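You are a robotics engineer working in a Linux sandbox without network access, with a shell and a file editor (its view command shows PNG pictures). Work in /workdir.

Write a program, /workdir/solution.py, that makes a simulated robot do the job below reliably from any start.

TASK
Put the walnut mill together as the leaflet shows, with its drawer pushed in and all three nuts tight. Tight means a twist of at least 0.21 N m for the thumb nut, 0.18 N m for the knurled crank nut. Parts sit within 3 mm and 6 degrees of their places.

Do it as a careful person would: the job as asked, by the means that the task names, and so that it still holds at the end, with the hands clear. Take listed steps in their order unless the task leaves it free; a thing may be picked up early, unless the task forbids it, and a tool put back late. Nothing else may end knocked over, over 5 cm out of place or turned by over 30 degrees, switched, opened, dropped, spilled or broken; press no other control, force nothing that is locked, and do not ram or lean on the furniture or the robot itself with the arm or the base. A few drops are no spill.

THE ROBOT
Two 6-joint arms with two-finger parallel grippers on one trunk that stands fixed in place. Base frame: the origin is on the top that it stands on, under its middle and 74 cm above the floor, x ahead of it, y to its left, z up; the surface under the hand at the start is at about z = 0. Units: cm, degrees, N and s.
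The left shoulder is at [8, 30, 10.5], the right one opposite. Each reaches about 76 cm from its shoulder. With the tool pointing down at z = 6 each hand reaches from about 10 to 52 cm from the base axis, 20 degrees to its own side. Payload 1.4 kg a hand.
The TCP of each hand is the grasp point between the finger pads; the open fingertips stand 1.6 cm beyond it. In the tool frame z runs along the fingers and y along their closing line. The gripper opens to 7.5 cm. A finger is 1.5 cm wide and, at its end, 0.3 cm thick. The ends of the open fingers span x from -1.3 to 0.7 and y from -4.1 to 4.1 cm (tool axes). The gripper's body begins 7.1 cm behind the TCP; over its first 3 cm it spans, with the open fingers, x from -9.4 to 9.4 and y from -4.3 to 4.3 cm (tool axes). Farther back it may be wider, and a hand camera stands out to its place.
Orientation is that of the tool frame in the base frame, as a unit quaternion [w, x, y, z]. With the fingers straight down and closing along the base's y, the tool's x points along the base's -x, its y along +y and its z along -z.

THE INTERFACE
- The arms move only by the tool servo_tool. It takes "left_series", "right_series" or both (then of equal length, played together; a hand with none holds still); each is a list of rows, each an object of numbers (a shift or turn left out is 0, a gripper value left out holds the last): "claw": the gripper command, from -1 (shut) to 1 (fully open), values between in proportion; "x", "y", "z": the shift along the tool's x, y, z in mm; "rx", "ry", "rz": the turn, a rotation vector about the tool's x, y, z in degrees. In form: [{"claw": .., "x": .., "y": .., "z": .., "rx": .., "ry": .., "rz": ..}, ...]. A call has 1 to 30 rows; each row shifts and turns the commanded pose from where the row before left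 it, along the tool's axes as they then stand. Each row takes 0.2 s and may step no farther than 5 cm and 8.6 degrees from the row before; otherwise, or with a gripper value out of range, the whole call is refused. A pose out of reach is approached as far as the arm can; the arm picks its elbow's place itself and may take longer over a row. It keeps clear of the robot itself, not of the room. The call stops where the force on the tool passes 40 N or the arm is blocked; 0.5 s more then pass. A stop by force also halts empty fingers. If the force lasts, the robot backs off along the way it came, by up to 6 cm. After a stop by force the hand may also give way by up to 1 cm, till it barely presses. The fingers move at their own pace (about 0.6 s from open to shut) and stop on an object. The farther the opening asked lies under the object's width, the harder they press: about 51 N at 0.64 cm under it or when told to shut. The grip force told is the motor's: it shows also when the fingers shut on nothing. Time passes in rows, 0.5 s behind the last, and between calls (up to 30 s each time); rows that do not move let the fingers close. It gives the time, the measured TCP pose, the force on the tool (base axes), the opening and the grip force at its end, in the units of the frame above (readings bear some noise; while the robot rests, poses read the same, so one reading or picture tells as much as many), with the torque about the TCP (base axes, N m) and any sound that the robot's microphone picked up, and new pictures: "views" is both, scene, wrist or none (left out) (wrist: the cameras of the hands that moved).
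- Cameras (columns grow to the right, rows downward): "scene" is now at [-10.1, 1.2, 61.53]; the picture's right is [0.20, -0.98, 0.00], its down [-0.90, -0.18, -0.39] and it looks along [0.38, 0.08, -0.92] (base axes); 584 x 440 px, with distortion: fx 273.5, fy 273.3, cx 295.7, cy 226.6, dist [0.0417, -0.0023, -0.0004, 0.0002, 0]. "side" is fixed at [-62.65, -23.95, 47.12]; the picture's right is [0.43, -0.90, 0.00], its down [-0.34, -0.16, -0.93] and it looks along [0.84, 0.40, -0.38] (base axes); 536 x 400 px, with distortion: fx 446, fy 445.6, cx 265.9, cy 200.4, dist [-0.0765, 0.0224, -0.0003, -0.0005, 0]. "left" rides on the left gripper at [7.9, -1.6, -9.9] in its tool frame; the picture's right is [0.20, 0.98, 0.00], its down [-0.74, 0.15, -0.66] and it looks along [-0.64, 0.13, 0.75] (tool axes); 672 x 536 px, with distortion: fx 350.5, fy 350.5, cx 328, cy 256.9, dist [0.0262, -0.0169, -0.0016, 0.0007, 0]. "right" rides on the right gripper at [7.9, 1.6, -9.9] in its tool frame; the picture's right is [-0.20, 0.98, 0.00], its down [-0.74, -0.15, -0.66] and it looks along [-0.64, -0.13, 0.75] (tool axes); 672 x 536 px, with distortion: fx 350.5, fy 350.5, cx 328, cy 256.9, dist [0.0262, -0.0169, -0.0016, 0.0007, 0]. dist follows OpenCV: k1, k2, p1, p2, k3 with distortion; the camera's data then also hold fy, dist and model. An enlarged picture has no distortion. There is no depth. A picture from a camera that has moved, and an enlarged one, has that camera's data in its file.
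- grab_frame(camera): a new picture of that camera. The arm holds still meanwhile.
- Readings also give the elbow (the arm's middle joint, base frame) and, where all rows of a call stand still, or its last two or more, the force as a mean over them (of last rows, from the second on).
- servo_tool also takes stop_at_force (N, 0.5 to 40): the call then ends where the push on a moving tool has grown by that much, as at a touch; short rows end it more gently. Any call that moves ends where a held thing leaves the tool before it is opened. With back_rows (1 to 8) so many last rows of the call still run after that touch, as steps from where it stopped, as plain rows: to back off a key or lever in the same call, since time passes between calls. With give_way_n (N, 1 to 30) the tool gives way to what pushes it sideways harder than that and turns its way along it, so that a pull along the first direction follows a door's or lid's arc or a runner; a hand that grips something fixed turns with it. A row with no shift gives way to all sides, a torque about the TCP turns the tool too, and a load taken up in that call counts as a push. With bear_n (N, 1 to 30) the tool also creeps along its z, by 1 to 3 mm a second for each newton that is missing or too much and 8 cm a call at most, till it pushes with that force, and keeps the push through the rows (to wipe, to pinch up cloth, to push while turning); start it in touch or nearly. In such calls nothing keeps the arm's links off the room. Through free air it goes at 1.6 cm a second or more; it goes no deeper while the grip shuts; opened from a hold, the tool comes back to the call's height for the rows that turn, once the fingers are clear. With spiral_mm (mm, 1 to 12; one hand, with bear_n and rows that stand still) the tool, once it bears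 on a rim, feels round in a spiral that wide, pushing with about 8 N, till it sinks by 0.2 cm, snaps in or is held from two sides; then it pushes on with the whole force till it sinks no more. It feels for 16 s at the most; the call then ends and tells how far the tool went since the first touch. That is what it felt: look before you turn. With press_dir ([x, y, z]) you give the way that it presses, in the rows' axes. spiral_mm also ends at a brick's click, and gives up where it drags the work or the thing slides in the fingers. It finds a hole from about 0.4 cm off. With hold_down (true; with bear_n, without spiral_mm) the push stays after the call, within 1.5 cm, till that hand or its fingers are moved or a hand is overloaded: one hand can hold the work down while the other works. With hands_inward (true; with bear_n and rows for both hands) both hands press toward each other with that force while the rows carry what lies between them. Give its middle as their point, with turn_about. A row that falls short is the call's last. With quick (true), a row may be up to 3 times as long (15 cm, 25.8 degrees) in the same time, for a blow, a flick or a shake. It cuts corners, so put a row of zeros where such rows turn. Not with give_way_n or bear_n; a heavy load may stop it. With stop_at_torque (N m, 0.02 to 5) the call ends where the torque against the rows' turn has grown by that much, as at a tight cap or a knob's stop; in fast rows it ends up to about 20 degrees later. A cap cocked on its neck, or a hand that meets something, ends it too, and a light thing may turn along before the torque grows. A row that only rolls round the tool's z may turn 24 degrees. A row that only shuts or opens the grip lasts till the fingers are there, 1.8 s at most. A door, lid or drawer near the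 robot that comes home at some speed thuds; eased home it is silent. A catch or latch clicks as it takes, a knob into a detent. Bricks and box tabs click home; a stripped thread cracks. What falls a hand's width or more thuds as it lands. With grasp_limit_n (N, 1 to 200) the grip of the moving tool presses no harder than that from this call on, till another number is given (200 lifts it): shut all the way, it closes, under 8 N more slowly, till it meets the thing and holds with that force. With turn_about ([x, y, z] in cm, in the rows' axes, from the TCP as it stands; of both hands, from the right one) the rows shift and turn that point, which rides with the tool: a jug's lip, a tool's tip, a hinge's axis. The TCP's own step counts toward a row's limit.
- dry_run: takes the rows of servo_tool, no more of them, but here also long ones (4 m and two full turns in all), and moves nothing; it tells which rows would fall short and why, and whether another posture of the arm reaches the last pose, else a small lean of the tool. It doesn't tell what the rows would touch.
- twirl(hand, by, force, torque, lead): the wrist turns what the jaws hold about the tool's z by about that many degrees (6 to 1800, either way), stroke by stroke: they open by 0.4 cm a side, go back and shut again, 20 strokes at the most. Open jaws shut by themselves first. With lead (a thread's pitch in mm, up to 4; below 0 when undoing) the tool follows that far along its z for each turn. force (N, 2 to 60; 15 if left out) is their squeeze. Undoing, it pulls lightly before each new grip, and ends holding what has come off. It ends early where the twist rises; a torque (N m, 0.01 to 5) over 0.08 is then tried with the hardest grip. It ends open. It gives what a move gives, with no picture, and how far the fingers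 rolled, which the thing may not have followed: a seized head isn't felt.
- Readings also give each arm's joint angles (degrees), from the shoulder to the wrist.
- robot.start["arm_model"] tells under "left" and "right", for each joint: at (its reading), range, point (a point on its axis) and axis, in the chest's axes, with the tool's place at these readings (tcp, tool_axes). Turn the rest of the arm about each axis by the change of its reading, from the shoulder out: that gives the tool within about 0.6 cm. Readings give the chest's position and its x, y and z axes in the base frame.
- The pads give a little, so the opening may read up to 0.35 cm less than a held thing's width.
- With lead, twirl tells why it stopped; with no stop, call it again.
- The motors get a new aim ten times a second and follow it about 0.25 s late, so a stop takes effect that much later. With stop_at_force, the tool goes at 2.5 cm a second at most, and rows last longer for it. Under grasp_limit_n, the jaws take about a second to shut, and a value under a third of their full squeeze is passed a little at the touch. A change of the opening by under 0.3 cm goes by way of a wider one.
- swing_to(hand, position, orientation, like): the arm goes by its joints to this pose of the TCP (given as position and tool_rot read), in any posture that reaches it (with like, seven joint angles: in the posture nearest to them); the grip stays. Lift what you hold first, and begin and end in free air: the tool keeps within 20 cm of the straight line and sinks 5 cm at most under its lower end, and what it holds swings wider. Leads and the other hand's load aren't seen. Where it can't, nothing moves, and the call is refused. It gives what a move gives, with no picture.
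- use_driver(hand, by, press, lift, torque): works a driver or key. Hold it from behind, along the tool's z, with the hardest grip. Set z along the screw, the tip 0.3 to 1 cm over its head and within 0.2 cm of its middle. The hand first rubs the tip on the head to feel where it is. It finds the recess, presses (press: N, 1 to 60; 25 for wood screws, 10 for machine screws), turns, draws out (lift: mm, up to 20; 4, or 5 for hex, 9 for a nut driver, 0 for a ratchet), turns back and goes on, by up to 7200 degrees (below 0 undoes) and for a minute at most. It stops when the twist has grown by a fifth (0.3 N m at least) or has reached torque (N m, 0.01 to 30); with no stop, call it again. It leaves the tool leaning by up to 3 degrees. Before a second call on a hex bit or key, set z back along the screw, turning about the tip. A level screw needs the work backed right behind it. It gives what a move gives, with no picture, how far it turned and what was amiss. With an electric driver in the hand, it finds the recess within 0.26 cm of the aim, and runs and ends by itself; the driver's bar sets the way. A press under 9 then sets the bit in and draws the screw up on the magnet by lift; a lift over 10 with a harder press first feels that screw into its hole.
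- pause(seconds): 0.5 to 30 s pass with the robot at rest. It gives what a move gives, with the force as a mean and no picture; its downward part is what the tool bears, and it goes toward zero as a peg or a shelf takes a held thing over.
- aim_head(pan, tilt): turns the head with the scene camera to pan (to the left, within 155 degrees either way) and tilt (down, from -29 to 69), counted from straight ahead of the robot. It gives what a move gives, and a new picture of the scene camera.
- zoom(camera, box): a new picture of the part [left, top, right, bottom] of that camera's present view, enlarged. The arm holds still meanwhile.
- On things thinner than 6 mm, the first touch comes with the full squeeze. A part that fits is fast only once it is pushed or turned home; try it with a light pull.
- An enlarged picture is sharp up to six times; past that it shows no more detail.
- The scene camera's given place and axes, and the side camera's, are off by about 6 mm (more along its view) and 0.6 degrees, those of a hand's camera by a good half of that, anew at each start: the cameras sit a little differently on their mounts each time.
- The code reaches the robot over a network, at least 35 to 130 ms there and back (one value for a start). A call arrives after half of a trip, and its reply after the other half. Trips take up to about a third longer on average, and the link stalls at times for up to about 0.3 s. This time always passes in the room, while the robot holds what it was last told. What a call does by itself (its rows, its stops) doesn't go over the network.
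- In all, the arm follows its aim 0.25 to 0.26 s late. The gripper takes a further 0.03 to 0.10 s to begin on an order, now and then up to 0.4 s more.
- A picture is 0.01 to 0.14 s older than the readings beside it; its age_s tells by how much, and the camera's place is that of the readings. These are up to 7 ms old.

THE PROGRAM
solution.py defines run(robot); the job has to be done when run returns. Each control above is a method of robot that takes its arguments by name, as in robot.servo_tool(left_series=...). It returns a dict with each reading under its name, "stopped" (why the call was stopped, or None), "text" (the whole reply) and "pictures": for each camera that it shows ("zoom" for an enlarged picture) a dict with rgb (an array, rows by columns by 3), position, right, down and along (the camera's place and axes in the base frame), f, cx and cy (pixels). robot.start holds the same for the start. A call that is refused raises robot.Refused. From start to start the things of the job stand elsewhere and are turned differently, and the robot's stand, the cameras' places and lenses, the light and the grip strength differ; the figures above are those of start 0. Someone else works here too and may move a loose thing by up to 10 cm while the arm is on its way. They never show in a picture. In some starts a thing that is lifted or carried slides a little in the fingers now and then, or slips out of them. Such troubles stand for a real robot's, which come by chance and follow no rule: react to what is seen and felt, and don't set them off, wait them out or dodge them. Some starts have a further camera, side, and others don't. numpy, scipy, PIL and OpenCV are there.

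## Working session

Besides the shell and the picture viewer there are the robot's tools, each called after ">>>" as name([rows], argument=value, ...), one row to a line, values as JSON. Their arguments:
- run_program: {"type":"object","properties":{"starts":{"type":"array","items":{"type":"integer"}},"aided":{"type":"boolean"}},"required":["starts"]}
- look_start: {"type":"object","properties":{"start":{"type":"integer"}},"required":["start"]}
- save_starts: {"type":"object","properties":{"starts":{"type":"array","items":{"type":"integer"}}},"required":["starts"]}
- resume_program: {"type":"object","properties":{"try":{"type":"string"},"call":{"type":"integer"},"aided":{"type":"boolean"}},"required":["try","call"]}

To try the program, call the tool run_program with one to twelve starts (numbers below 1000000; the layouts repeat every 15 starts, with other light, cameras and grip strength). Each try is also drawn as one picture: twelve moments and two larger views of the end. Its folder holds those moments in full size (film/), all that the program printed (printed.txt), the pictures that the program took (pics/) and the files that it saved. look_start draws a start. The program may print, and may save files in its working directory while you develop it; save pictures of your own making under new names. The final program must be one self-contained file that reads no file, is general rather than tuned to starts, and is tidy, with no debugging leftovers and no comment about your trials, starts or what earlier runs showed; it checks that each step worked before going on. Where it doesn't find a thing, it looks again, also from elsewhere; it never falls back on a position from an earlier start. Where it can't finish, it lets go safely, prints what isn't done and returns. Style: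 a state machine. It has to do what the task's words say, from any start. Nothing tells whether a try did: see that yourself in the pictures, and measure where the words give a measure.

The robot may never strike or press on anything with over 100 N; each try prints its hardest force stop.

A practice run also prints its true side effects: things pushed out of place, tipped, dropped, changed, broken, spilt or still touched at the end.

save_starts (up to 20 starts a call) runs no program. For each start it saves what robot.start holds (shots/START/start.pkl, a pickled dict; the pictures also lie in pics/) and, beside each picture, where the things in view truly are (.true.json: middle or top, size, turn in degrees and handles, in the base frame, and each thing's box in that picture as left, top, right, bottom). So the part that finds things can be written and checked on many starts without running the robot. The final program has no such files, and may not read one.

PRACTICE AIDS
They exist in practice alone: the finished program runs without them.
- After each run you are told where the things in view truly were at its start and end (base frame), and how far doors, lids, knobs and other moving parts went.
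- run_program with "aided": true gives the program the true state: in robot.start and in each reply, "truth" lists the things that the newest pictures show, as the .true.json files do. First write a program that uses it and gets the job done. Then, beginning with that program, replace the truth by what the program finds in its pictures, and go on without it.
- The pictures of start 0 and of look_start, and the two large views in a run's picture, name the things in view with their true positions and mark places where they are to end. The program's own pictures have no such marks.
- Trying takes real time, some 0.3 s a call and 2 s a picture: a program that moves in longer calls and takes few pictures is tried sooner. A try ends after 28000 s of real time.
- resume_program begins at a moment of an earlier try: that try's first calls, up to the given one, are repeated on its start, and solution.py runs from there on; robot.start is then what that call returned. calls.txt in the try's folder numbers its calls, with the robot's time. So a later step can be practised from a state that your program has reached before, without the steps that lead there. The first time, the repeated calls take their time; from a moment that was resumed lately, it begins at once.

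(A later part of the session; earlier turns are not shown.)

```bash
cd /workdir && cat src/s40_arm.py src/s45_kinds.py src/s47_steps.py src/s60_find.py
```

```text
# ----------------------------------------------------------------------------
# The robot: its cameras, and its arms with their rough shapes.
# ----------------------------------------------------------------------------

FULL_OPENING = 7.5
PAD = vec(-0.25, 0, 1.05)
# A finger's sections: z, its x at the straight and the sloping edge, its y at the inner and the outer face.
FINGER_SECTIONS = np.array([(-6.3, 0.43, -7.5, 0.43, 2.97), (-0.96, 0.46, -3.09, 0.07, 0.75), (1.6, 0.46, -0.7, 0, 0.28)])


def finger_shape(sign):
    rims = [[(x0, sign * y0, z), (x1, sign * y0, z), (x1, sign * y1, z), (x0, sign * y1, z)]
            for z, x0, x1, y0, y1 in FINGER_SECTIONS]
    return Shape(Prism(*rims[:2]), Prism(*rims[1:]), vague=[box(9, 9, (-9, -4.6)), box((-9, -4.5), 9, 9)])


def finger_balls():
    """Points on both shut fingers, each with the room it should keep: x, y, z, radius, side."""
    out = []
    for z, count in ((1.6, 3), (0.9, 3), (0.1, 4), (-0.96, 4), (-2.1, 5), (-3.4, 5), (-4.8, 5), (-6.3, 5)):
        x0, x1, y0, y1 = (np.interp(z, FINGER_SECTIONS[:, 0], column) for column in FINGER_SECTIONS.T[1:])
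        out += [(x, sign * y, z, 0.09 * (1.6 - z) + 0.09 * max(-1 - z, 0), sign)
                for x in np.linspace(x0, x1, count) for y in (y0, y1) for sign in (1, -1)]
    return np.array(out)


def ball_rows(*rows):
    """Spheres in rows of (link, first centre, last centre, radius, count): x, y, z, radius, link."""
    return np.array([(*centre, radius, link) for link, first, last, radius, count in rows
                     for centre in np.linspace(first, last, count)])


def arm_balls(side):
    lens = vec(8.6, -1.7 if side == "left" else 1.7, -10.8)
    return ball_rows(
        (0, (0, 0, -7.5), (1.5, 0, 0.5), 4.9, 3), (1, (0, 0, 5), (0, 0, 18), 3.9, 5),
        (1, (0, 0, 22), (0, 0, 26.4), 5.2, 2), (2, (0.5, 0, 5), (5, 0, 5.5), 5.4, 2), (2, (10, 0, 6), (19, 0, 6), 3.3, 4),
        (3, (0, 0, 0), (0, 0, 0), 4.6, 1), (3, (3, 0, -3.5), (6.5, 0, -7.4), 3.7, 3), (4, (0, 0, 0), (3, 0, 0), 3.5, 2),
        (5, (0, 0, -2), (0, 0, -6), 3.4, 3),
        *[(6, (x, -4.2, -8.2), (x, 4.2, -8.2), 1.6, 5) for x in (-8.3, -5.6, -2.9, -0.2)],
        (6, (-0.5, 0, -11), lens - (2.5, 0, 0), 1.2, 4), (6, lens, lens, 2.2, 1))


FINGERS = {sign: finger_shape(sign) for sign in (1, -1)}
FINGER_BALLS = finger_balls()
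ARM_BALLS = {side: arm_balls(side) for side in SIDES}
POLE_BALLS = ball_rows((0, (0, 0, 1), (0, 0, 4), 5.6, 2), (0, (0, 0, 8.5), (0, 0, 8.5), 4.2, 1),
                       (0, (0, 0, 11), (-17, 0, 53), 2.3, 17))
MOUNTS = Shape(*[box(3.8, 10.2, (0, 0.5), at=shift(*root[:2])) for root in ROOT.values()])


def ball_centres(side, q):
    """The arm's spheres in one or many postures."""
    balls = ARM_BALLS[side]
    return np.concatenate([apply(frame, balls[balls[:, 4] == k, :3]) for k, frame in enumerate(links(side, q))], -2)


def camera_pose(shot):
    u, _, v = np.linalg.svd(np.array([shot["right"], shot["down"], shot["along"]], float).T)
    return pose(u @ v, shot["position"])


class Camera(Frame):
    def __init__(self, robot, name, mount, local):
        super().__init__(mount, local)
        self.robot, self.name = robot, name
        self.view = self.develop(robot.start["pictures"][name])

    def develop(self, shot):
        rgb, centre = np.asarray(shot["rgb"]), (shot["cx"], shot["cy"])
        if "dist" not in shot:
            return Picture(rgb, shot["f"], centre, self)
        lens, ideal = (np.array([[shot["f"], 0, centre[0]], [0, f, centre[1]], [0, 0, 1]]) for f in (shot["fy"], shot["f"]))
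        rgb, filled = (cv2.undistort(image, lens, np.array(shot["dist"], float), None, ideal)
                       for image in (rgb, np.full(rgb.shape[:2], 255, np.uint8)))
        picture = Picture(rgb, shot["f"], centre, self)
        picture.masked = cv2.dilate((filled < 255).astype(np.uint8), np.ones((9, 9), np.uint8))
        return picture

    def whole(self):
        return self.develop(self.robot.grab_frame(camera=self.name)["pictures"][self.name])

    def enlarged(self, low, high):
        part = [int(v) for v in (*np.maximum(low, 0), *np.minimum(high, self.view.size))]
        return self.develop(self.robot.zoom(camera=self.name, box=part)["pictures"]["zoom"])

    def panorama(self):
        """The whole view at three times its size, pieced together from enlarged pictures."""
        whole = self.whole()
        out = Picture(cv2.resize(whole.rgb, None, fx=3, fy=3), 3 * whole.focal, 3 * whole.centre + 1, self)
        out.masked = cv2.resize(whole.masked, None, fx=3, fy=3)
        for cell in np.array(list(product(range(3), repeat=2))):
            tile = self.enlarged(whole.size * cell / 3 - 3, whole.size * (cell + 1) / 3 + 3)
            scale = out.focal / tile.focal
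            warp = np.c_[scale * np.eye(2), out.centre - scale * tile.centre]
            rgb = cv2.warpAffine(tile.rgb, warp, out.size, flags=cv2.INTER_CUBIC, borderMode=cv2.BORDER_REPLICATE)
            inside = cv2.warpAffine(1 - tile.masked, warp, out.size, flags=cv2.INTER_NEAREST) > 0
            gain = np.median((out.rgb[inside] + 1.0) / (rgb[inside] + 1.0), 0)
            out.rgb[inside], out.masked[inside] = np.minimum(rgb[inside] * gain, 255), 0
        return out

    def close_up(self, point, radius):
        """An enlarged picture of a ball around a point, or the whole view if that is as good."""
        pixel, depth = self.view.project(point)
        size = self.view.size
        half = size * max(radius * self.view.focal / depth / size[1], 1 / 12)
        if half[0] > 0.42 * size[0]:
            return self.whole()
        middle = np.clip(pixel, half, size - half)
        return self.enlarged(middle - half, middle + half)


class Arm:
    """One arm. Its poses are true ones, but for told, the motors' last order, and aim, the reading that it should give."""

    def __init__(self, robot, side, base):
        self.robot, self.side = robot, side
        self.aim = self.told = read_tool(robot.start, side)
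        self.hand = Hand(side, base, self.aim)
        self.camera = Camera(robot, side, self.hand, inverse(self.aim) @ camera_pose(robot.start["pictures"][side]))
        self.camera.loosen((0.2, 0.2, 0.4), 0.25)
        self.fingers = {sign: Body(shape, self.hand) for sign, shape in FINGERS.items()}
        self.bulk = Body(None, base)
        self.held = None
        self.note(robot.start)

    def note(self, reply):
        self.reply = reply
        self.hand.read(read_tool(reply, self.side))
        self.width = reply[self.side + "_gripper_width"]
        for sign, finger in self.fingers.items():
            finger.local = shift(y=sign * self.width / 2)
        self.bulk.shape = Balls(ball_centres(self.side, self.posture), ARM_BALLS[self.side][:, 3])

    @property
    def posture(self):
        return solve(self.side, self.hand.world)

    @property
    def pad(self):
        return apply(self.hand.world, PAD)

    @property
    def lag(self):
        """How far the pads stay off their aim; contact shows in it, as the joints are soft."""
        return apply(self.hand.reading, PAD) - apply(self.aim, PAD)

    @property
    def twist(self):
        """The torque against a clockwise turn about the vertical, with the joints' friction in it."""
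        return self.reply[self.side + "_torque"][2]

    def order_for(self, aim):
        return pose(aim @ inverse(self.aim) @ self.told, (aim + self.told - self.aim)[:3, 3])

    def send(self, aims, openings=(), **options):
        """Plays one row for each aim, with the opening of the same number. Tells whether it went through."""
        for first in range(0, len(aims), 30):
            some = aims[first:first + 30]
            orders = [self.told, *map(self.order_for, some)]
            rows = [row_between(a, b) for a, b in zip(orders, orders[1:])]
            for row, opening in zip(rows, openings[first:]):
                if opening is not None:
                    row["claw"] = float(np.clip(2 * opening / FULL_OPENING - 1, -1, 1))
            self.note(self.robot.servo_tool(**{self.side + "_series": rows}, **options))
            if self.reply["stopped"] or "short" in self.reply["text"]:
                self.aim = self.told = self.hand.reading
                return False
            self.aim, self.told = some[-1], orders[-1]
        return True

    def aims_along(self, poses, step=4.0):
        aims = [self.aim]
        for goal in map(self.hand.reading_for, poses):
            start = aims[-1]
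            distance, angle = gap(start, goal)
            count = max(1, math.ceil(max(distance / step, angle / 8.0)))
            aims += [blend(start, goal, (k + 1) / count) for k in range(count)]
        return aims[1:]

    def press(self, *poses, step=0.25, **options):
        """Moves through poses where the hand or its load may touch something."""
        return self.send(self.aims_along(poses, step), **options)

    def move(self, *poses, step=1.5, **options):
        """Moves through poses in free air and eases out. Tells whether it arrived."""
        aims = self.aims_along(poses, step)
        before = aims[-2] if len(aims) > 1 else self.aim
        if gap(before, aims[-1])[0] > 0.4:
            aims[-1:-1] = [blend(before, aims[-1], share) for share in (0.6, 0.9)]
        arrived, most = self.send(aims, **options), 1.9 if self.held else 1.0
        if arrived and norm(self.lag) > 0.6 * most:
            self.send([self.aim] * 3)
        if not arrived or norm(self.lag) > most:
            return False
        self.aim = self.hand.reading
        return True

    def relax(self, opening=None):
        """Stops pushing, then sets the fingers."""
        self.send([blend(self.aim, self.hand.reading, share) for share in (1 / 3, 2 / 3, 1, 1)], [None] * 3 + [opening])

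    def open(self, opening):
        self.send([self.aim], [opening])

    def shut(self, force=200):
        self.send([self.aim] * 2, [0.0], grasp_limit_n=force)


# ----------------------------------------------------------------------------
# How each part can lie and be held.
# ----------------------------------------------------------------------------

ROUND = np.arange(0, 360, 10)
LEANS = np.arange(-180, 180, 5)


class Kind:
    """A kind of part.

    turns: the turns about its axis that make no difference to a hand.
    pinches: where the pads may hold it: (pose with y along the closing line, width, how poor a hold it is).
    tips: how it can lie on the table, as turns from upright; the usual way comes first.
    marks: the shape by which an almost round part shows its turn, and after how many degrees that repeats.
    """

    def __init__(self, name, shape, colours, turns, pinches, tips, marks=None):
        self.name, self.shape, self.pinches, self.marks = name, shape, pinches, marks
        self.colours, self.round = colours.split(), turns is ROUND
        self.turns = rot_z(np.array(turns, float))
        self.rests = [moved(tip, -UP * apply(tip, shape.corners)[:, 2].min()) for tip in tips]

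    def lying(self, rest, step):
        """One way of lying at all the turns that differ, with the middle over the origin."""
        period = 360 / len(self.turns) if abs(rest[2, 2]) > 0.99 else 360
        return rot_z(np.arange(0, period, step)) @ moved(rest, apply(rest, self.shape.middle) * (-1, -1, 0))

    def alike(self, places):
        return (np.array(places)[:, None] @ self.turns).reshape(-1, 4, 4)

    @cached_property
    def grasps(self):
        """The tool's poses on the part, with their widths and costs."""
        found = []
        for pinch, width, cost in self.pinches:
            tools = pinch @ rot_y(-LEANS) @ DOWN @ shift(*-PAD)
            fingers = FINGER_BALLS[:, :3] + np.outer(FINGER_BALLS[:, 4], (0, width / 2 + 0.3, 0))
            palm = ARM_BALLS["left"][ARM_BALLS["left"][:, 4] == 6]
            room = self.shape.distance(apply(tools, palm[:, :3]).reshape(-1, 3)).reshape(len(tools), -1) - palm[:, 3]
            clear = ~self.shape.contains(apply(tools, fingers)).any(1) & (room.min(1) > 0.8)
            found += [(tool, width, cost) for tool in tools[clear]]
        return [np.array(column) for column in zip(*found)]


def both_ways(*pinches):
    return [(at @ rot_z(angle), width, cost) for at, width, cost in pinches for angle in (0, 180)]


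def across(width, *heights):
    """Pinches across a round part; the first height is the best."""
    return [(shift(z=z), width, 0.3 * k) for k, z in enumerate(heights)]


UPRIGHT, UPSIDE_DOWN, ON_EDGE = np.eye(4), rot_y(180), rot_y(90)
DRAWER_KNOB, CRANK_KNOB = vec(0, -6.65, 2.4), vec(8.25, 0, 3.0)
KINDS = {kind.name: kind for kind in (
    Kind("base", BASE, "green mahogany", [0], [], [UPRIGHT]),
    Kind("leaflet", LEAFLET, "paper", [0], [], [UPRIGHT]),
    Kind("drawer", DRAWER, "pine mahogany", [0],
         both_ways(*[(shift(x, -4.03, 3.3), 1.15, 0.1 * abs(x)) for x in (-1.5, 0, 1.5)],
                   *[(flat_pose(x, -0.8, 90, 2.8), 0.35, 0.4) for x in (-4.22, 4.22)], (flat_pose(0, -6.2, 90, 2.4), 1.8, 4.0)),
         [UPRIGHT, UPSIDE_DOWN @ rot_x(3), ON_EDGE @ rot_z(-4.4), rot_y(-90) @ rot_z(4.4), rot_x(-90)]),
    Kind("block", BLOCK, "pine", [0, 90, 180, 270], [], [UPRIGHT]),
    Kind("bridge", BRIDGE, "green", [0, 180], [(shift(x, 0, 0.95), 3.0, 0.15 * abs(x)) for x in (-4.2, -2.5, 0, 2.5, 4.2)],
         [UPRIGHT, rot_x(90)]),
    Kind("crank", CRANK, "green pine", [0],
         both_ways(*[(flat_pose(0, 0, angle, 0.92), 2.6, abs(angle) / 60) for angle in (-24, -12, 0, 12, 24)],
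                   *[(shift(x, 0, 0.9), 1.64, 0.1 * x) for x in (2.8, 4.8)],
                   *[(shift(*CRANK_KNOB) @ rot_z(angle), 2.52, 1.5) for angle in range(0, 180, 12)]),
         [UPRIGHT, rot_y(158.5), rot_x(90), rot_x(-90)]),
    Kind("hopper", HOPPER, "cream", ROUND,
         [(shift(0, y, 4.95), 0.3, 0.0) for y in (-4.15, 4.15)] + [(shift(z=0.5), 6.6, 2.0)],
         [UPRIGHT, UPSIDE_DOWN, rot_y(76.6)]),
    Kind("spindle", SPINDLE, "steel", ROUND, across(1.2, 9.0, 10.2, 11.4, 7.8, 12.1, 6.8), [rot_y(96.5)],
         (Shape(SPINDLE.solids[1]), 90)),
    Kind("burr ring", RING, "steel", [0, 180],
         [(flat_pose(0, 0, angle, 1.8), 5.2, 0.0) for angle in range(0, 180, 15)]
         + [(rot_z(angle) @ shift(0, y, 1.8), 0.75, 0.7) for angle in range(0, 180, 15) for y in (-2.22, 2.22)]
         + [(shift(z=0.6) @ rot_z(90), 5.2, 1.0)],
         [UPRIGHT, UPSIDE_DOWN, ON_EDGE], (Shape(*RING.solids[1:], vague=[rod(2.65, -1, 3)]), 180)),
    Kind("bushing", BUSHING, "brass", ROUND, across(2.6, 1.98, 1.2), [UPRIGHT, UPSIDE_DOWN, ON_EDGE]),
    Kind("thumb nut", THUMB_NUT, "black", ROUND, across(2.96, 1.1, 0.4), [UPRIGHT, UPSIDE_DOWN, ON_EDGE]),
    Kind("crank nut", CRANK_NUT, "steel", ROUND, across(2.54, 1.1, 0.4), [UPRIGHT, UPSIDE_DOWN, ON_EDGE]))}


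class Part(Body):
    def __init__(self, kind, base):
        super().__init__(kind.shape, base)
        self.kind = kind
        self.found = False


# ----------------------------------------------------------------------------
# The leaflet's steps.
# ----------------------------------------------------------------------------


# Where a close fit begins: its distance from the seat, its play, the part that guides it, and the free way before it.
Gate = namedtuple("Gate", "start play guide lead", defaults=("base", 0.35))


class Step:
    """A part goes to a seat on a holder, through some gates.

    mouth: how much of the fit a picture should show.
    way: from where it comes, in the mill's axes.
    short: how far from the seat the hand lets go; it is pushed or screwed from there.
    twist: what makes a nut tight.
    wiggle: how far it is turned to and fro where it does not go in.
    """

    def __init__(self, name, holder, seat, mouth, *gates, way=UP, short=0.0, twist=0.0, wiggle=1.5):
        self.name, self.holder, self.seat, self.mouth, self.gates = name, holder, seat, mouth, gates
        self.way, self.short, self.twist, self.wiggle = way, short, twist, wiggle
        self.hover, self.within = gates[0].start + 1.3, 0.12 if short else 0.4

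    def offset(self, mill, distance):
        """The move from the seat to a point of the way; a level way runs just above its floor."""
        return shift(*mill[:3, :3] @ self.way * distance + UP * 0.27 * (1 - self.way[2]))

    def approach(self, mill):
        return moved(self.offset(mill, self.hover + 1.2), UP * 2.5 * (1 - self.way[2]))

    def moves(self, mill):
        """The moves that the part must be free to make from its seat."""
        distances = np.linspace(self.short, self.hover, 2 + int((self.hover - self.short) / 4))
        return [self.offset(mill, distance) for distance in distances] + [self.approach(mill)]

    def holds(self, off, most):
        """Whether a pose, seen from the seat, is straight and on the way no farther out than so much."""
        out = off[:3, 3] @ self.way
        aside = norm(off[:3, 3] - out * self.way)
        return -0.3 < out < most and aside < 0.35 + 0.08 * self.short and tilt_of(off) < 6 + 20 * self.twist


STEPS = (
    Step("drawer", "base", shift(0, -2.23, 1.52), 9.0, Gate(10.45, 0.2), way=vec(0, -1, 0), short=6.5),
    Step("burr ring", "base", shift(z=9.8), 4.5, Gate(0.8, 0.08), wiggle=3.0),
    Step("spindle", "base", shift(z=6.6), 8.0, Gate(5.2, 1.0), Gate(2.0, 0.15, "burr ring"), Gate(1.2, 0.06)),
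    Step("hopper", "base", shift(z=10.6), 6.0, Gate(10.9, 0.6), Gate(1.2, 0.08, "burr ring")),
    Step("bridge", "base", shift(z=16.0), 7.0, Gate(5.5, 0.5, "spindle"), Gate(3.9, 0.25, "spindle"),
         Gate(3.2, 0.3, "spindle"), Gate(2.85, 0.08, lead=0.15), Gate(0.6, 0.06)),
    Step("bushing", "base", shift(z=16.0), 3.0, Gate(5.5, 0.25, "spindle"), Gate(3.9, 0.1, "spindle"),
         Gate(3.2, 0.08, "spindle"), Gate(1.0, 0.08, "bridge")),
    *[Step("thumb nut", "base", shift(x, 0, 17.0), 2.8, Gate(1.8, 0.08), short=0.75, twist=0.21) for x in POSTS],
    Step("crank", "spindle", shift(z=12.6), 6.0, Gate(2.3, 0.13, "spindle"), Gate(0.7, 0.05, "spindle"), wiggle=7.0),
    Step("crank nut", "spindle", shift(z=13.4), 2.8, Gate(1.5, 0.08, "spindle"), short=0.75, twist=0.18))


# ----------------------------------------------------------------------------
# Finding the parts, and whatever else stands on the table.
# ----------------------------------------------------------------------------

# Brightness, redness and blueness against the table's, as logarithms: their middles and their half ranges.
COLOURS = {
    "bare table": ((0, 0, 0), (0.13, 0.035, 0.05)), "table": ((-0.15, 0.01, -0.01), (0.8, 0.07, 0.085)),
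    "green": ((-0.7, -0.32, -0.02), (0.9, 0.24, 0.16)), "mahogany": ((-0.9, 0.32, -0.12), (1.0, 0.2, 0.25)),
    "pine": ((-0.35, 0.2, -0.26), (0.9, 0.12, 0.2)), "brass": ((-0.6, 0.22, -0.7), (1.1, 0.2, 0.42)),
    "steel": ((-0.3, -0.03, 0.09), (0.9, 0.07, 0.14)), "black": ((-1.3, -0.04, 0.14), (0.8, 0.09, 0.18)),
    "cream": ((-0.25, 0.01, -0.04), (0.8, 0.07, 0.1)), "paper": ((0.1, -0.02, 0.1), (0.7, 0.07, 0.09))}
FOUND = 0.5


def hull_of(points):
    """The ground cells within the convex hull of some points."""
    inside = np.zeros(GRID_CELLS[:2], np.uint8)
    cv2.fillConvexPoly(inside, cv2.convexHull(np.round(points - GRID_LOW)[:, 1::-1].astype(np.int32)), 1)
    return inside > 0


class Scan:
    """A picture sorted by colour against the table, whose own colour is taken from some points on it."""

    def __init__(self, picture, table_points, known):
        self.picture, self.known = picture, list(known)
        self.covered = picture.masked[::2, ::2].copy()
        for body in known:
            self.cover(body)
        tints = np.log(cv2.pyrDown(picture.rgb.astype(np.float32)) + 8) @ np.float32([[0, 1, 0], [1, -1, -1], [0, 0, 1]])
        shown = table_points[self.sees(table_points)]
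        table = usual = np.median(self.at(tints, shown) if len(shown) > 20 else tints.reshape(-1, 3), 0)
        coarse = cv2.resize(tints, (146, 110), interpolation=cv2.INTER_AREA)
        for _ in range(3):
            weight = np.exp(-0.5 * (((coarse - table) / (0.4, 0.025, 0.03)) ** 2).sum(2, keepdims=True))
            sums = cv2.GaussianBlur(np.dstack([weight * coarse, weight]), (0, 0), 6)
            table = (sums[..., :3] + 0.02 * usual) / (sums[..., 3:] + 0.02)
        self.tints = tints - cv2.resize(table.astype(np.float32), tints.shape[1::-1])

    def cover(self, body):
        for lump in body.shape.lumps:
            pixels, depth = self.picture.project(apply(body.world, lump))
            if depth.min() > 1:
                outline = cv2.convexHull(np.clip(pixels / 2, -9000, 9000).astype(np.int32))
                cv2.fillConvexPoly(self.covered, outline, 1)
                cv2.polylines(self.covered, [outline], True, 1, 4)

    def at(self, image, points):
        column, row = np.moveaxis(np.clip(self.picture.project(points)[0], 0, self.picture.size - 2) / 2 + 0.5, -1, 0)
        return image[row.astype(int), column.astype(int)]

    def sees(self, points):
        return self.picture.shows(self.picture.project(points)[0]) & (self.at(self.covered, points) == 0)

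    def coloured(self, *names):
        return np.any([(((self.tints - np.float32(middle)) / np.float32(span)) ** 2).sum(2) < 1
                       for middle, span in map(COLOURS.get, names)], 0) & (self.covered == 0)

    def open_table(self):
        """The ground cells that show wide stretches of the table."""
        pieces = ndimage.label(ndimage.binary_opening(self.sees(GROUND) & self.at(self.coloured("table"), GROUND)))[0]
        return (pieces > 0) & (np.bincount(pieces.ravel())[pieces] > 150)

    def clutter(self, top):
        """How high the unknown things on the table top may be."""
        table, seen = self.coloured("table"), self.sees(GROUND)
        feet = ndimage.binary_opening(top & seen & ~self.at(table, GROUND), np.ones((3, 3)))
        feet = ndimage.binary_dilation(feet, iterations=3, mask=~seen)
        columns = GROUND[feet][:, None] + np.outer(np.arange(1, 20), UP)
        heights = np.zeros(feet.shape)
        heights[feet] = 1 + np.cumprod(ndimage.uniform_filter1d(1.0 * self.at(table, columns), 7) < 0.9, 1).sum(1)
        return heights

    def guesses(self, kind, rest, spots, likeness):
        """The poses in which a part, lying in one way, best fills a patch of its colours."""
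        poses = kind.lying(rest, 10)
        core = apply(poses[0], kind.shape.core)
        around = RANDOM.uniform(core.min(0) - 2, core.max(0) + 2, (600, 3)) * (1, 1, 0)
        around = around[abs(cdist(around[:, :2], core[:, :2]).min(1) - 1.0 - 0.05 * kind.shape.radius) < 0.3][:24]
        samples = apply(poses @ inverse(poses[0]), np.vstack([core[:40], around]))
        spots = spots[self.at(likeness, spots + UP * core[:, 2].mean()) > 0.3]
        spots = spots[self.at(likeness, spots[:, None] + core[:12] * (0.5, 0.5, 1)).max(1) > 0.6]
        values = (self.at(likeness, spots[:, None] + points) for points in samples)
        merit = np.array([v[:, :40].mean(1) - 0.7 * v[:, 40:].mean(1) for v in values])
        for _ in range(6):
            if merit.max(initial=0) < 0.25:
                return
            k, spot = np.unravel_index(merit.argmax(), merit.shape)
            yield moved(poses[k], spots[spot])
            similar = abs(wrap(np.arange(len(poses)) - k, len(poses))) < 5
            merit[np.ix_(similar, np.linalg.norm(spots - spots[spot], axis=1) < 1 + 0.4 * kind.shape.radius)] = 0

    def find(self, part, top):
        """The best fit of a part anywhere on the table top, or None."""
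        kind = part.kind
        own = self.coloured(*kind.colours) & ~self.coloured("bare table")
        likeness = cv2.GaussianBlur(np.float32(own + 0.35 * self.covered), (0, 0), 1.0)
        step = float(np.clip((kind.shape.high - kind.shape.low).min() / 8, 0.5, 2))
        cells = np.mgrid[:GRID_CELLS[0] - 1:step, :GRID_CELLS[1] - 1:step, :1].reshape(3, -1)
        spots = cells.T[top[tuple(cells[:2].round().astype(int))]] + GRID_LOW
        best, least = None, FOUND
        for rest in kind.rests:
            for guess in self.guesses(kind, rest, spots, likeness):
                part.put(part.parent, guess).loosen_flat(0.4 + 0.07 * kind.shape.radius, 8)
                part.loosen(0.03, 0.2 + 1.5 * (tilt_of(rest) > 1), shift(*part.middle))
                fit = Fit([(self.picture, part)], self.known).search(600)
                core = apply(part.world, kind.shape.core)
                seen = self.sees(core)
                fit.undo()
                if fit.support() > least and seen.mean() > 0.4 and self.at(own, core[seen]).mean() > 0.5:
                    best, least = fit, fit.support()
            least += 0.04
        return best
```

```bash
cd /workdir && cat src/s50_plan.py
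```

```text
# ----------------------------------------------------------------------------
# Planning: clearances, ways through the air, and which hand holds a part how.
# ----------------------------------------------------------------------------

GRID_LOW, GRID_CELLS = vec(-30, -85, 0), (131, 171, 50)
GROUND = np.moveaxis(np.indices((*GRID_CELLS[:2], 1)), 0, -1)[:, :, 0] + GRID_LOW
STAND_OFF, PUSH_GAP, KNOB_OPENING = 6.0, 0.7, 4.6
SPARE_OPENINGS = (2.6, 1.5, 0.9)
RELAY_COST = 5.0


def cheapest(plans):
    return min((plan for plan in plans if plan and np.isfinite(plan.cost)), key=lambda plan: plan.cost, default=None)


def strain(side, q):
    """How poor postures are; infinite where the arm folds onto itself."""
    cost = 2 * np.maximum(1 - joint_room(side, q) / 20, 0) ** 2 + (q[..., 4] / 70) ** 4 + 0.3 * (q[..., 5] / 100) ** 2
    folded = np.linalg.norm(links(side, q)[4][..., :2, 3] - ROOT[side][:2], axis=-1) < 7
    return np.where(folded, np.inf, cost + np.maximum(-q[..., 1] / 25 - 1, 0) ** 2)


def way_out(tools):
    """The direction in which open fingers leave what they held: between backward and upward."""
    y, z = tools[..., :3, 1], tools[..., :3, 2]
    way = 0.9 * (UP - y * y[..., 2:]) - z
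    return way / np.linalg.norm(way, axis=-1, keepdims=True)


def coming_and_going(tools, opening):
    return [(moved(tools, back * way_out(tools)), opening, 0.2 * back) for back in (0, 1.5, 3.5, STAND_OFF)]


def off_segment(points, a, b):
    a, ray = a[..., None, :], (b - a)[..., None, :]
    share = np.clip(((points - a) * ray).sum(-1, keepdims=True) / (ray ** 2).sum(-1, keepdims=True), 0, 1)
    return np.linalg.norm(points - a - share * ray, axis=-1)


def arm_bulk(side, q, width):
    """Spheres around a whole arm, with a margin."""
    fingers = apply(forward(side, q), [(-2.5, 0, -4.5), (-0.7, 0, -0.3)])
    return Balls(np.vstack([ball_centres(side, q), fingers]),
                 np.r_[ARM_BALLS[side][:, 3] + 1.5, 3.8 + width / 2, 1.6 + width / 2])


class Room:
    """All that an arm must keep clear of."""

    def __init__(self, arms, parts):
        self.arms, self.parts = arms, parts
        self.rest = {side: vec(0, -35, 100, 55, 0, 0) for side in SIDES}
        self.failures = {side: np.zeros((0, 6)) for side in SIDES}
        self.set_clutter(np.zeros(GRID_CELLS[:2]))

    def shun(self, arm):
        """Notes that something went wrong in an arm's present posture, so that later plans differ."""
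        self.failures[arm.side] = np.vstack([self.failures[arm.side], arm.posture])

    def set_clutter(self, heights):
        grid = np.moveaxis(np.indices(GRID_CELLS, np.float32), 0, -1) + GRID_LOW.astype(np.float32)
        solid = grid[..., 2] < heights[..., None]
        for ball in POLE_BALLS:
            near = tuple(slice(max(int(c) - 7, 0), int(c) + 8) for c in ball[:3] - GRID_LOW)
            solid[near] |= np.linalg.norm(grid[near] - ball[:3], axis=-1) < ball[3]
        self.heights, self.clutter = heights, ndimage.distance_transform_edt(~solid).astype(np.float32) - 0.3

    def distance(self, points, ignore=()):
        """From the clutter and the parts that no hand holds."""
        near = ndimage.map_coordinates(self.clutter, (points - GRID_LOW).T, order=1, mode="nearest")
        for part in self.parts:
            if part.found and part not in ignore and not isinstance(part.parent, Hand):
                close = np.flatnonzero(cdist(points, [part.middle])[:, 0] < part.shape.radius + 7)
                near[close] = np.minimum(near[close], part.distance(points[close]))
        return near

    def other_arm(self, arm, resting):
        other = self.arms[SIDES[1 - SIDES.index(arm.side)]]
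        return arm_bulk(other.side, self.rest[other.side] if resting else other.posture, other.width)

    def clearance(self, arm, q, opening, ignore=(), load=None, other=None):
        """For many postures, the room left to the fingertips, the rest of the fingers, the arm, and the load."""
        frames = links(arm.side, q)
        tools = frames[-1]
        spread = np.multiply.outer(np.broadcast_to(opening, len(q)) / 2, FINGER_BALLS[:, 4])
        fingers = apply(tools, FINGER_BALLS[:, :3]) + spread[..., None] * tools[:, None, :3, 1]
        balls = ARM_BALLS[arm.side][5:]
        load = np.zeros((0, 3)) if load is None else load
        points = np.concatenate([fingers, ball_centres(arm.side, q)[:, 5:], apply(tools, load)], 1)
        radii = np.r_[FINGER_BALLS[:, 3], balls[:, 3] + 0.5, np.zeros(len(load))]
        group = np.r_[FINGER_BALLS[:, 2] < 0, np.full(len(balls), 2), np.full(len(load), 3)]
        flat = points.reshape(-1, 3)
        other = other or self.other_arm(arm, resting=True)
        near = np.minimum(self.distance(flat, ignore), other.distance(flat)).reshape(len(q), -1)
        shoulder, elbow = frames[1][:, :3, 3], frames[2][:, :3, 3]
        own = np.minimum(off_segment(points, shoulder * (1, 1, 0), shoulder) - 6.5, off_segment(points, shoulder, elbow) - 4.5)
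        own[:, len(FINGER_BALLS) + np.flatnonzero(balls[:, 4] < 4)] = np.inf
        near = np.minimum(np.minimum(near, own), points[..., 2]) - radii
        return np.stack([near[:, group == k].min(1, initial=9.0) for k in range(4)], 1)

    def cost(self, arm, stages, cost=0.0, ignore=(), other=None, slack=0.0):
        """How poor each of many sequences is; a stage is (tool poses, openings, room wanted). Slack narrows the margins."""
        count = len(stages[0][0])
        cost = cost + np.zeros(count)
        postures, worst = np.zeros((len(stages), count, 6)), np.zeros((2, count))
        alive = np.flatnonzero(np.isfinite(cost))
        for q, (tools, _, _) in zip(postures, stages):
            q[alive] = solve(arm.side, tools[alive])
            alive = alive[joint_room(arm.side, q[alive]) > 5 - 10 * slack]
        for q in postures:
            shunned = 2.5 * np.exp(-(cdist(q[alive], self.failures[arm.side]) / 35) ** 2).sum(1)
            worst[0, alive] = np.maximum(worst[0, alive], strain(arm.side, q[alive]) + shunned)
        for q, (_, opening, wanted) in zip(postures, stages):
            alive = alive[np.isfinite(worst[:, alive]).all(0)]
            for some in np.array_split(alive, 1 + len(alive) // 200) if len(alive) else ():
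                room = self.clearance(arm, q[some], np.broadcast_to(opening, count)[some], ignore, other=other) - wanted
                lack = np.maximum(-room.min(1), 0)
                crowding = np.exp(-np.maximum(room[:, :3], 0) / (0.3, 0.5, 1.2)) @ (1.0, 2.0, 2.5) + 6 * lack
                crowding[lack > slack + 0.8 * np.max(wanted)] = np.inf
                worst[1, some] = np.maximum(worst[1, some], crowding)
        total = np.full(count, np.inf)
        total[alive] = (cost + worst.sum(0))[alive]
        return total

    def viewpoint(self, arm, point, radius, rise=(10, 35), unlike=None, screens=()):
        """A pose from which the hand's camera sees a ball around a point, at an angle to another line of sight."""
        count = 2500
        azimuth, distance = RANDOM.uniform(0, 360, count), RANDOM.uniform(22, 60, count)
        sight = shift(*point) @ rot_z(azimuth) @ rot_x(90 + RANDOM.uniform(*rise, count))
        sight = moved(sight, -distance[:, None] * sight[:, :3, 2])
        aside = rot_z(RANDOM.uniform(-100, 100, count)) @ rot_y(RANDOM.uniform(-22, 22, count)) @ rot_x(-20)
        tools = sight @ aside @ inverse(arm.camera.local)
        cost = 0.03 * distance + 0.01 * np.linalg.norm(solve(arm.side, tools) - arm.posture, axis=1)
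        if unlike is not None:
            cost += 6 * (sight[:, :2, 2] @ unit(unlike[:2])) ** 4
        other = self.other_arm(arm, resting=False)
        cost = self.cost(arm, [(tools, FULL_OPENING, 5.0)], cost, other=other)
        best = [k for k in np.argsort(cost)[:80] if np.isfinite(cost[k])]
        targets = point + RANDOM.normal(size=(40, 3)) * radius / 2.5
        for k in best:
            hidden = other.blocks(targets, sight[k, :3, 3])
            for body in screens:
                back = inverse(body.world)
                hidden |= body.shape.blocks(apply(back, targets), apply(back, sight[k, :3, 3]))
            cost[k] += 10 * hidden.mean()
        return tools[min(best, key=cost.__getitem__)] if best else None

    def route(self, arm, goal):
        """Postures from where the arm is to a goal posture, as clear as can be had; None if there are none."""
        load = apply(arm.held.local, arm.held.shape.skin) if arm.held else None
        other, start = self.other_arm(arm, resting=False), arm.posture
        weights = vec(0.6, 0.6, 0.5, 0.3, 0.25, 0.12)

        def room_at(q):
            return self.clearance(arm, q, arm.width, load=load, other=other).min(1)

        def leg_cost(a, b):
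            length = norm((b - a) * weights)
            room = room_at(np.linspace(a, b, 3 + int(length / 1.2)))
            return length * (1 + 25 * np.mean(np.maximum(1 - room / 3.5, 0) ** 2)) + 1e-6 if room.min() > least else np.inf

        least = min(0.8, room_at(np.array([start, goal])).min() - 0.15)
        for count in (40, 120, 300):
            via = start + (goal - start) * np.clip(RANDOM.uniform(-0.3, 1.3, (count, 1)), 0, 1)
            via[:, 1:4] += (vec(-15, 85, 60) - via[:, 1:4]) * RANDOM.uniform(0, 1, (count, 1))
            via += RANDOM.normal(size=via.shape) * math.sqrt(count)
            via = np.clip(via, JOINT_LOW[arm.side] + 7, JOINT_HIGH[arm.side] - 7)
            via = via[(room_at(via) > 1.5) & (strain(arm.side, via) < 3)]
            nodes = np.vstack([start, goal, via])
            costs = cdist(nodes * weights, nodes * weights) + 1e-6
            known = np.zeros(costs.shape, bool)
            for _ in range(4 * count):
                lengths, next_node = dijkstra(np.where(known, costs, 2.0 * costs) + 2, indices=1, return_predecessors=True)
                if not np.isfinite(lengths[0]):
                    break
                path = [0]
                while path[-1] != 1:
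                    path.append(next_node[path[-1]])
                new = [(a, b) for a, b in zip(path, path[1:]) if not known[a, b]]
                if not new:
                    return nodes[path]
                for a, b in new:
                    costs[a, b] = costs[b, a] = leg_cost(nodes[a], nodes[b])
                    known[a, b] = known[b, a] = True
        return None


class Holds:
    """For each grasp, the best way for one arm to have it on a part that is at one of some places.

    The part must be free to make the given moves from there, and the open hand to come and go at the first of them.
    """

    def __init__(self, room, arm, grasps, places, moves, ignore, wanted=True, slack=0.0):
        tools, widths = grasps[:2]
        at = (places[:, None] @ tools).reshape(-1, 4, 4)
        width = np.tile(widths, len(places))
        allowed = np.where(np.tile(np.broadcast_to(wanted, len(tools)), len(places)), 0.0, np.inf)
        carried = room.cost(arm, [(move @ at, width, 0.0) for move in moves[1:]], allowed, ignore, slack=slack)
        costs = []
        for k, spare in enumerate(SPARE_OPENINGS):
            opening = np.minimum(width + spare, FULL_OPENING)
            costs.append(room.cost(arm, coming_and_going(moves[0] @ at, opening), 0.5 * carried + 0.5 * k ** 2, ignore, slack=slack))
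        costs = np.reshape(costs, (-1, len(tools)))
        best = costs.argmin(0)
        self.cost, self.place = costs.min(0), places[best % len(places)]
        self.tool = self.place @ tools
        self.width = widths
        self.opening = np.minimum(widths + np.take(SPARE_OPENINGS, best // len(places)), FULL_OPENING)


class Carry:
    """One arm takes a part and brings it to its seat, or to a spot on the table where it can be taken better."""

    def __init__(self, arm, part, pick, drop, grasp, cost, moves, final):
        self.arm, self.part, self.cost, self.moves, self.final = arm, part, cost, moves, final
        self.grip = inverse(part.world) @ pick.tool[grasp]
        self.width, self.opening = pick.width[grasp], pick.opening[grasp]
        self.goal, self.release = drop.tool[grasp] @ inverse(self.grip), drop.opening[grasp]
        self.tools, self.planned = np.array([pick.tool[grasp], drop.tool[grasp]]), True

    def renew(self, room, goals):
        """Chooses among goals for the part as it now sits in the hand. Tells whether one can be reached."""
        self.grip = inverse(self.part.local)
        places = self.part.kind.alike(goals)
        for slack in (0.0, 0.4):
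            drop = Holds(room, self.arm, (self.grip[None], vec(self.width)), places, self.moves, (), slack=slack)
            if np.isfinite(drop.cost[0]):
                self.goal, self.release = drop.place[0], drop.opening[0]
                return True
        return False

    def tool_for(self, place):
        """Where the tool must be for the held part to be at a place; a round part's turn is left as planned."""
        spin = yaw_of(self.grip @ self.part.local) if self.part.kind.round else 0.0
        return place @ rot_z(spin) @ inverse(self.part.local)


LIFT = [shift(z=z) for z in (0.0, 2.0, 5.0)]


def free_spots(room, part, keep_clear=()):
    """Poses of a part on the open table between the arms, the roomiest first."""
    xy = np.array([(x, y, 0.5) for x in range(14, 50, 2) for y in range(-30, 31, 2)], float)
    space = room.distance(xy, [part])
    for other in room.parts:
        if other.found and other is not part:
            space = np.minimum(space, cdist(xy[:, :2], apply(other.world, other.shape.skin)[:, :2]).min(1))
    if len(keep_clear):
        space = np.minimum(space, cdist(xy[:, :2], keep_clear[:, :2]).min(1) - 3)
    reach = np.max([np.linalg.norm(xy[:, :2] - ROOT[side][:2], axis=1) for side in SIDES], 0)
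    merit = np.minimum(space - part.shape.radius, 6) - 0.2 * np.maximum(reach - 42, 0) - 0.02 * abs(xy[:, 0] - 26)
    merit[space < 0.6 * part.shape.radius + 1.5] = -np.inf
    spots = []
    while len(spots) < 6 and np.isfinite(merit.max()):
        spots.append(xy[merit.argmax()])
        merit[np.linalg.norm(xy - spots[-1], axis=1) < 9] = -np.inf
    return spots


def lying_poses(room, part, spot, rests):
    """The ways in which a part fits on a spot."""
    poses = []
    for rest in rests:
        period = 360 // len(part.kind.turns) if abs(rest[2, 2]) > 0.99 else 360
        for yaw in range(0, period, 30):
            place = rot_z(yaw) @ rest
            place = moved(place, (spot - apply(place, part.shape.middle)) * (1, 1, 0))
            if room.distance(apply(place, part.shape.skin), [part]).min() > 1.5:
                poses.append(place)
    return poses


def plan_carry(room, part, seats=(), moves=LIFT, lift=LIFT, keep_clear=()):
    """The first carry of the best plan that brings a part to one of some seats, or just away if there are none."""
    kind, arms = part.kind, list(room.arms.values())
    poorness = kind.grasps[2]

    def holds_at(places, free_to, wanted=(True, True)):
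        return [Holds(room, arm, kind.grasps, kind.alike(places), free_to, [part], some) for arm, some in zip(arms, wanted)]

    def consider(drops, onward, final):
        total = to_take + [holds.cost for holds in drops] + onward
        k, grasp = np.unravel_index(total.argmin(), total.shape)
        if np.isfinite(total[k, grasp]):
            plans.append(Carry(arms[k], part, picks[k], drops[k], grasp, total[k, grasp], moves if final else LIFT, final))

    picks, plans = holds_at([part.world], lift), []
    to_take = np.array([holds.cost for holds in picks]) + poorness
    if not np.isfinite(to_take.min()):
        return None
    to_seat, floor, seats = np.full(to_take.shape, np.inf), to_take.min(), list(seats)
    if seats:
        drops = holds_at(seats, moves)
        to_seat = np.array([holds.cost for holds in drops])
        consider(drops, to_seat + poorness, True)
        to_seat = 2 * to_seat + poorness
        floor += RELAY_COST + (to_seat + poorness).min()
        if not np.isfinite(floor):
            return None
    usual = angle_between(part.world[2, :3], kind.rests[0][2, :3]) < 30 or len(kind.rests) == 1
    wanted = (to_take < to_take.min() + 2) | (to_seat < to_seat.min() + 3) | (not usual)
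    stops = []
    for spot in free_spots(room, part, keep_clear):
        if plans and min(plan.cost for plan in plans) < floor + 3:
            break
        stops += [holds_at([place], LIFT[::2], wanted)
                  for place in lying_poses(room, part, spot, kind.rests[:1] if usual else kind.rests)]
        ease = np.array([[holds.cost for holds in stop] for stop in stops]).reshape(-1, *to_take.shape)
        in_hand, onward = to_seat, np.zeros(len(stops))
        for _ in range(3 if seats else 0):
            onward = RELAY_COST + (ease + poorness + in_hand).min((1, 2))
            in_hand = np.minimum(to_seat, (ease + onward[:, None, None]).min(0, initial=np.inf))
        for stop, rest_cost in zip(stops, onward):
            consider(stop, rest_cost, False)
    return cheapest(plans)


ATTITUDES = np.array([tool_pose((0, 0, 0), azimuth, lean) @ rot_z(roll)
                      for azimuth in range(0, 360, 15) for lean in range(0, 91, 10) for roll in range(-90, 91, 30)
                      if lean or not roll])
LEVEL_ATTITUDES = ATTITUDES[abs(ATTITUDES[:, 2, 1]) < 0.01]


class Push:
    """How shut fingertips best push a part, at a point and along a way, so that it makes some moves."""

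    def __init__(self, room, part, point, way, moves):
        self.part, self.moves, self.cost = part, moves, np.inf
        tools = ATTITUDES[ATTITUDES[:, :3, 2] @ way > -0.2] @ shift(0.12, 0, -1.4)
        fingers = apply(tools, FINGER_BALLS[:, :3])
        ahead = (fingers @ way - np.clip(np.linalg.norm(np.cross(fingers, way), axis=2) - 1, 0, 9)).max(1)
        tools = moved(tools, -np.outer(ahead + PUSH_GAP, way))
        paths = np.array([moved(rot_z(yaw_of(move) / 2) @ tools, apply(move, point)) for move in moves])
        for arm in room.arms.values():
            costs = room.cost(arm, coming_and_going(paths[0], 0.0), 2 * ahead)
            for k, stages in ((len(moves) // 2, 1), (-1, 4)):
                with part.imagined(moves[k] @ part.world):
                    costs = room.cost(arm, coming_and_going(paths[k], 0.0)[:stages], 0.6 * costs)
            if costs.min() < self.cost:
                self.cost, self.arm, self.tools = costs.min(), arm, paths[:, costs.argmin()]


def awkwardness(place):
    """How poorly the arms can work together over a place."""
    near, far = sorted(norm((place - root)[:2]) for root in ROOT.values())
    return max(27 - near, near - 46, 0) + 0.5 * max(far - 56, 0)


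def shoves(part):
    """The ways to push a part over the table: the point, the direction, and the moves that it then makes."""
    level = part.world[:3, abs(part.world[2, :3]).argmin()]
    for side in range(0, 360, 90):
        frame = flat_pose(*part.middle[:2], bearing(level) + side)
        length, width, _ = apply(inverse(frame), part.corners).max(0)
        way = -frame[:3, 0]
        for distance in (4, 8):
            yield apply(frame, (length, 0, 0.7)), way, [shift(*d * way) for d in np.linspace(0, distance, 9)]
        for sign, angle in product((-1, 1), (30, 50, 70)) if width > 4 else ():
            pivot = apply(frame, (0, -sign * 0.25 * (length ** 2 + width ** 2) / width, 0))
            yield (apply(frame, (length, sign * (width - 1.8), 0.7)), way,
                   [turned_about(rot_z(a), pivot) for a in np.linspace(0, sign * angle, 9)])


class Strokes:
    """The widest sweep in which one arm can turn a nut on an upright thread: from the first azimuth down to the last."""

    PAD_HEIGHT, STEP = 1.2, 7.5

    def __init__(self, room, arm, nut, seat, other=None):
        self.arm, self.opening = arm, nut.kind.pinches[0][1] + 1.6
        self.cost, self.counterhold = np.inf, None
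        azimuths = bearing(seat - ROOT[arm.side]) + self.STEP * np.arange(-13, 14)
        leans = np.arange(18, 61, 6)
        tools = np.array([self.tool(seat, azimuth, lean) for lean in leans for azimuth in azimuths])
        stages = [(moved(tools, UP * rise), self.opening, (-0.15, 0, 0, 0)) for rise in (0, 0.8)]
        costs = room.cost(arm, stages, ignore=[nut], other=other).reshape(len(leans), -1)
        entries = room.cost(arm, coming_and_going(tools, self.opening)[1:], ignore=[nut], other=other).reshape(costs.shape)
        for lean, cost, entry in zip(leans, costs, entries):
            for low, high in zip(*np.triu_indices(len(azimuths), 4)):
                some = slice(low, high + 1)
                total = cost[some].max() + 0.3 * entry[some].min() + 60 / min(high - low, 17) + (lean / 45) ** 4
                if total < self.cost:
                    self.cost, self.lean, self.first, self.last = total, lean, azimuths[high], azimuths[low]
                    self.entry = azimuths[some][entry[some].argmin()]
                    self.tools = np.array([self.tool(seat, self.first), self.tool(seat, self.last)])

    def tool(self, nut_place, azimuth, lean=None):
        return tool_pose(nut_place + UP * self.PAD_HEIGHT, azimuth, lean or self.lean) @ shift(*-PAD)

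    def arc(self, nut_place, start, end, step=7.8):
        return [self.tool(nut_place, a) for a in np.linspace(start, end, 2 + int(abs(end - start) / step))[1:]]

    @property
    def azimuth(self):
        middle = (self.first + self.last) / 2
        return middle + wrap(bearing(self.arm.hand.world[:3, 1]) - 90 - middle)


def plan_counterhold(room, crank, nut, seat):
    """The best strokes for one hand on the crank's nut while the other holds the crank's knob."""
    tools = moved(LEVEL_ATTITUDES @ shift(*-PAD), apply(crank.world, CRANK_KNOB))
    plans = []
    for holder, turner in (room.arms.values(), reversed(room.arms.values())):
        costs = room.cost(holder, coming_and_going(tools, KNOB_OPENING), 0.5 * abs(tools[:, :3, 1] @ crank.world[:3, 0]))
        away = tools[:, :3, 2] @ (unit(seat - ROOT[turner.side]) + crank.world[:3, 0] - 2 * UP)
        for k in {(costs + weight * away).argmin() for weight in (0.5, 1.5, 4.0)}:
            if np.isfinite(costs[k]):
                strokes = Strokes(room, turner, nut, seat, arm_bulk(holder.side, solve(holder.side, tools[k]), 2.5))
                strokes.cost, strokes.counterhold = strokes.cost + costs[k], tools[k]
                plans.append(strokes)
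    return cheapest(plans)
```

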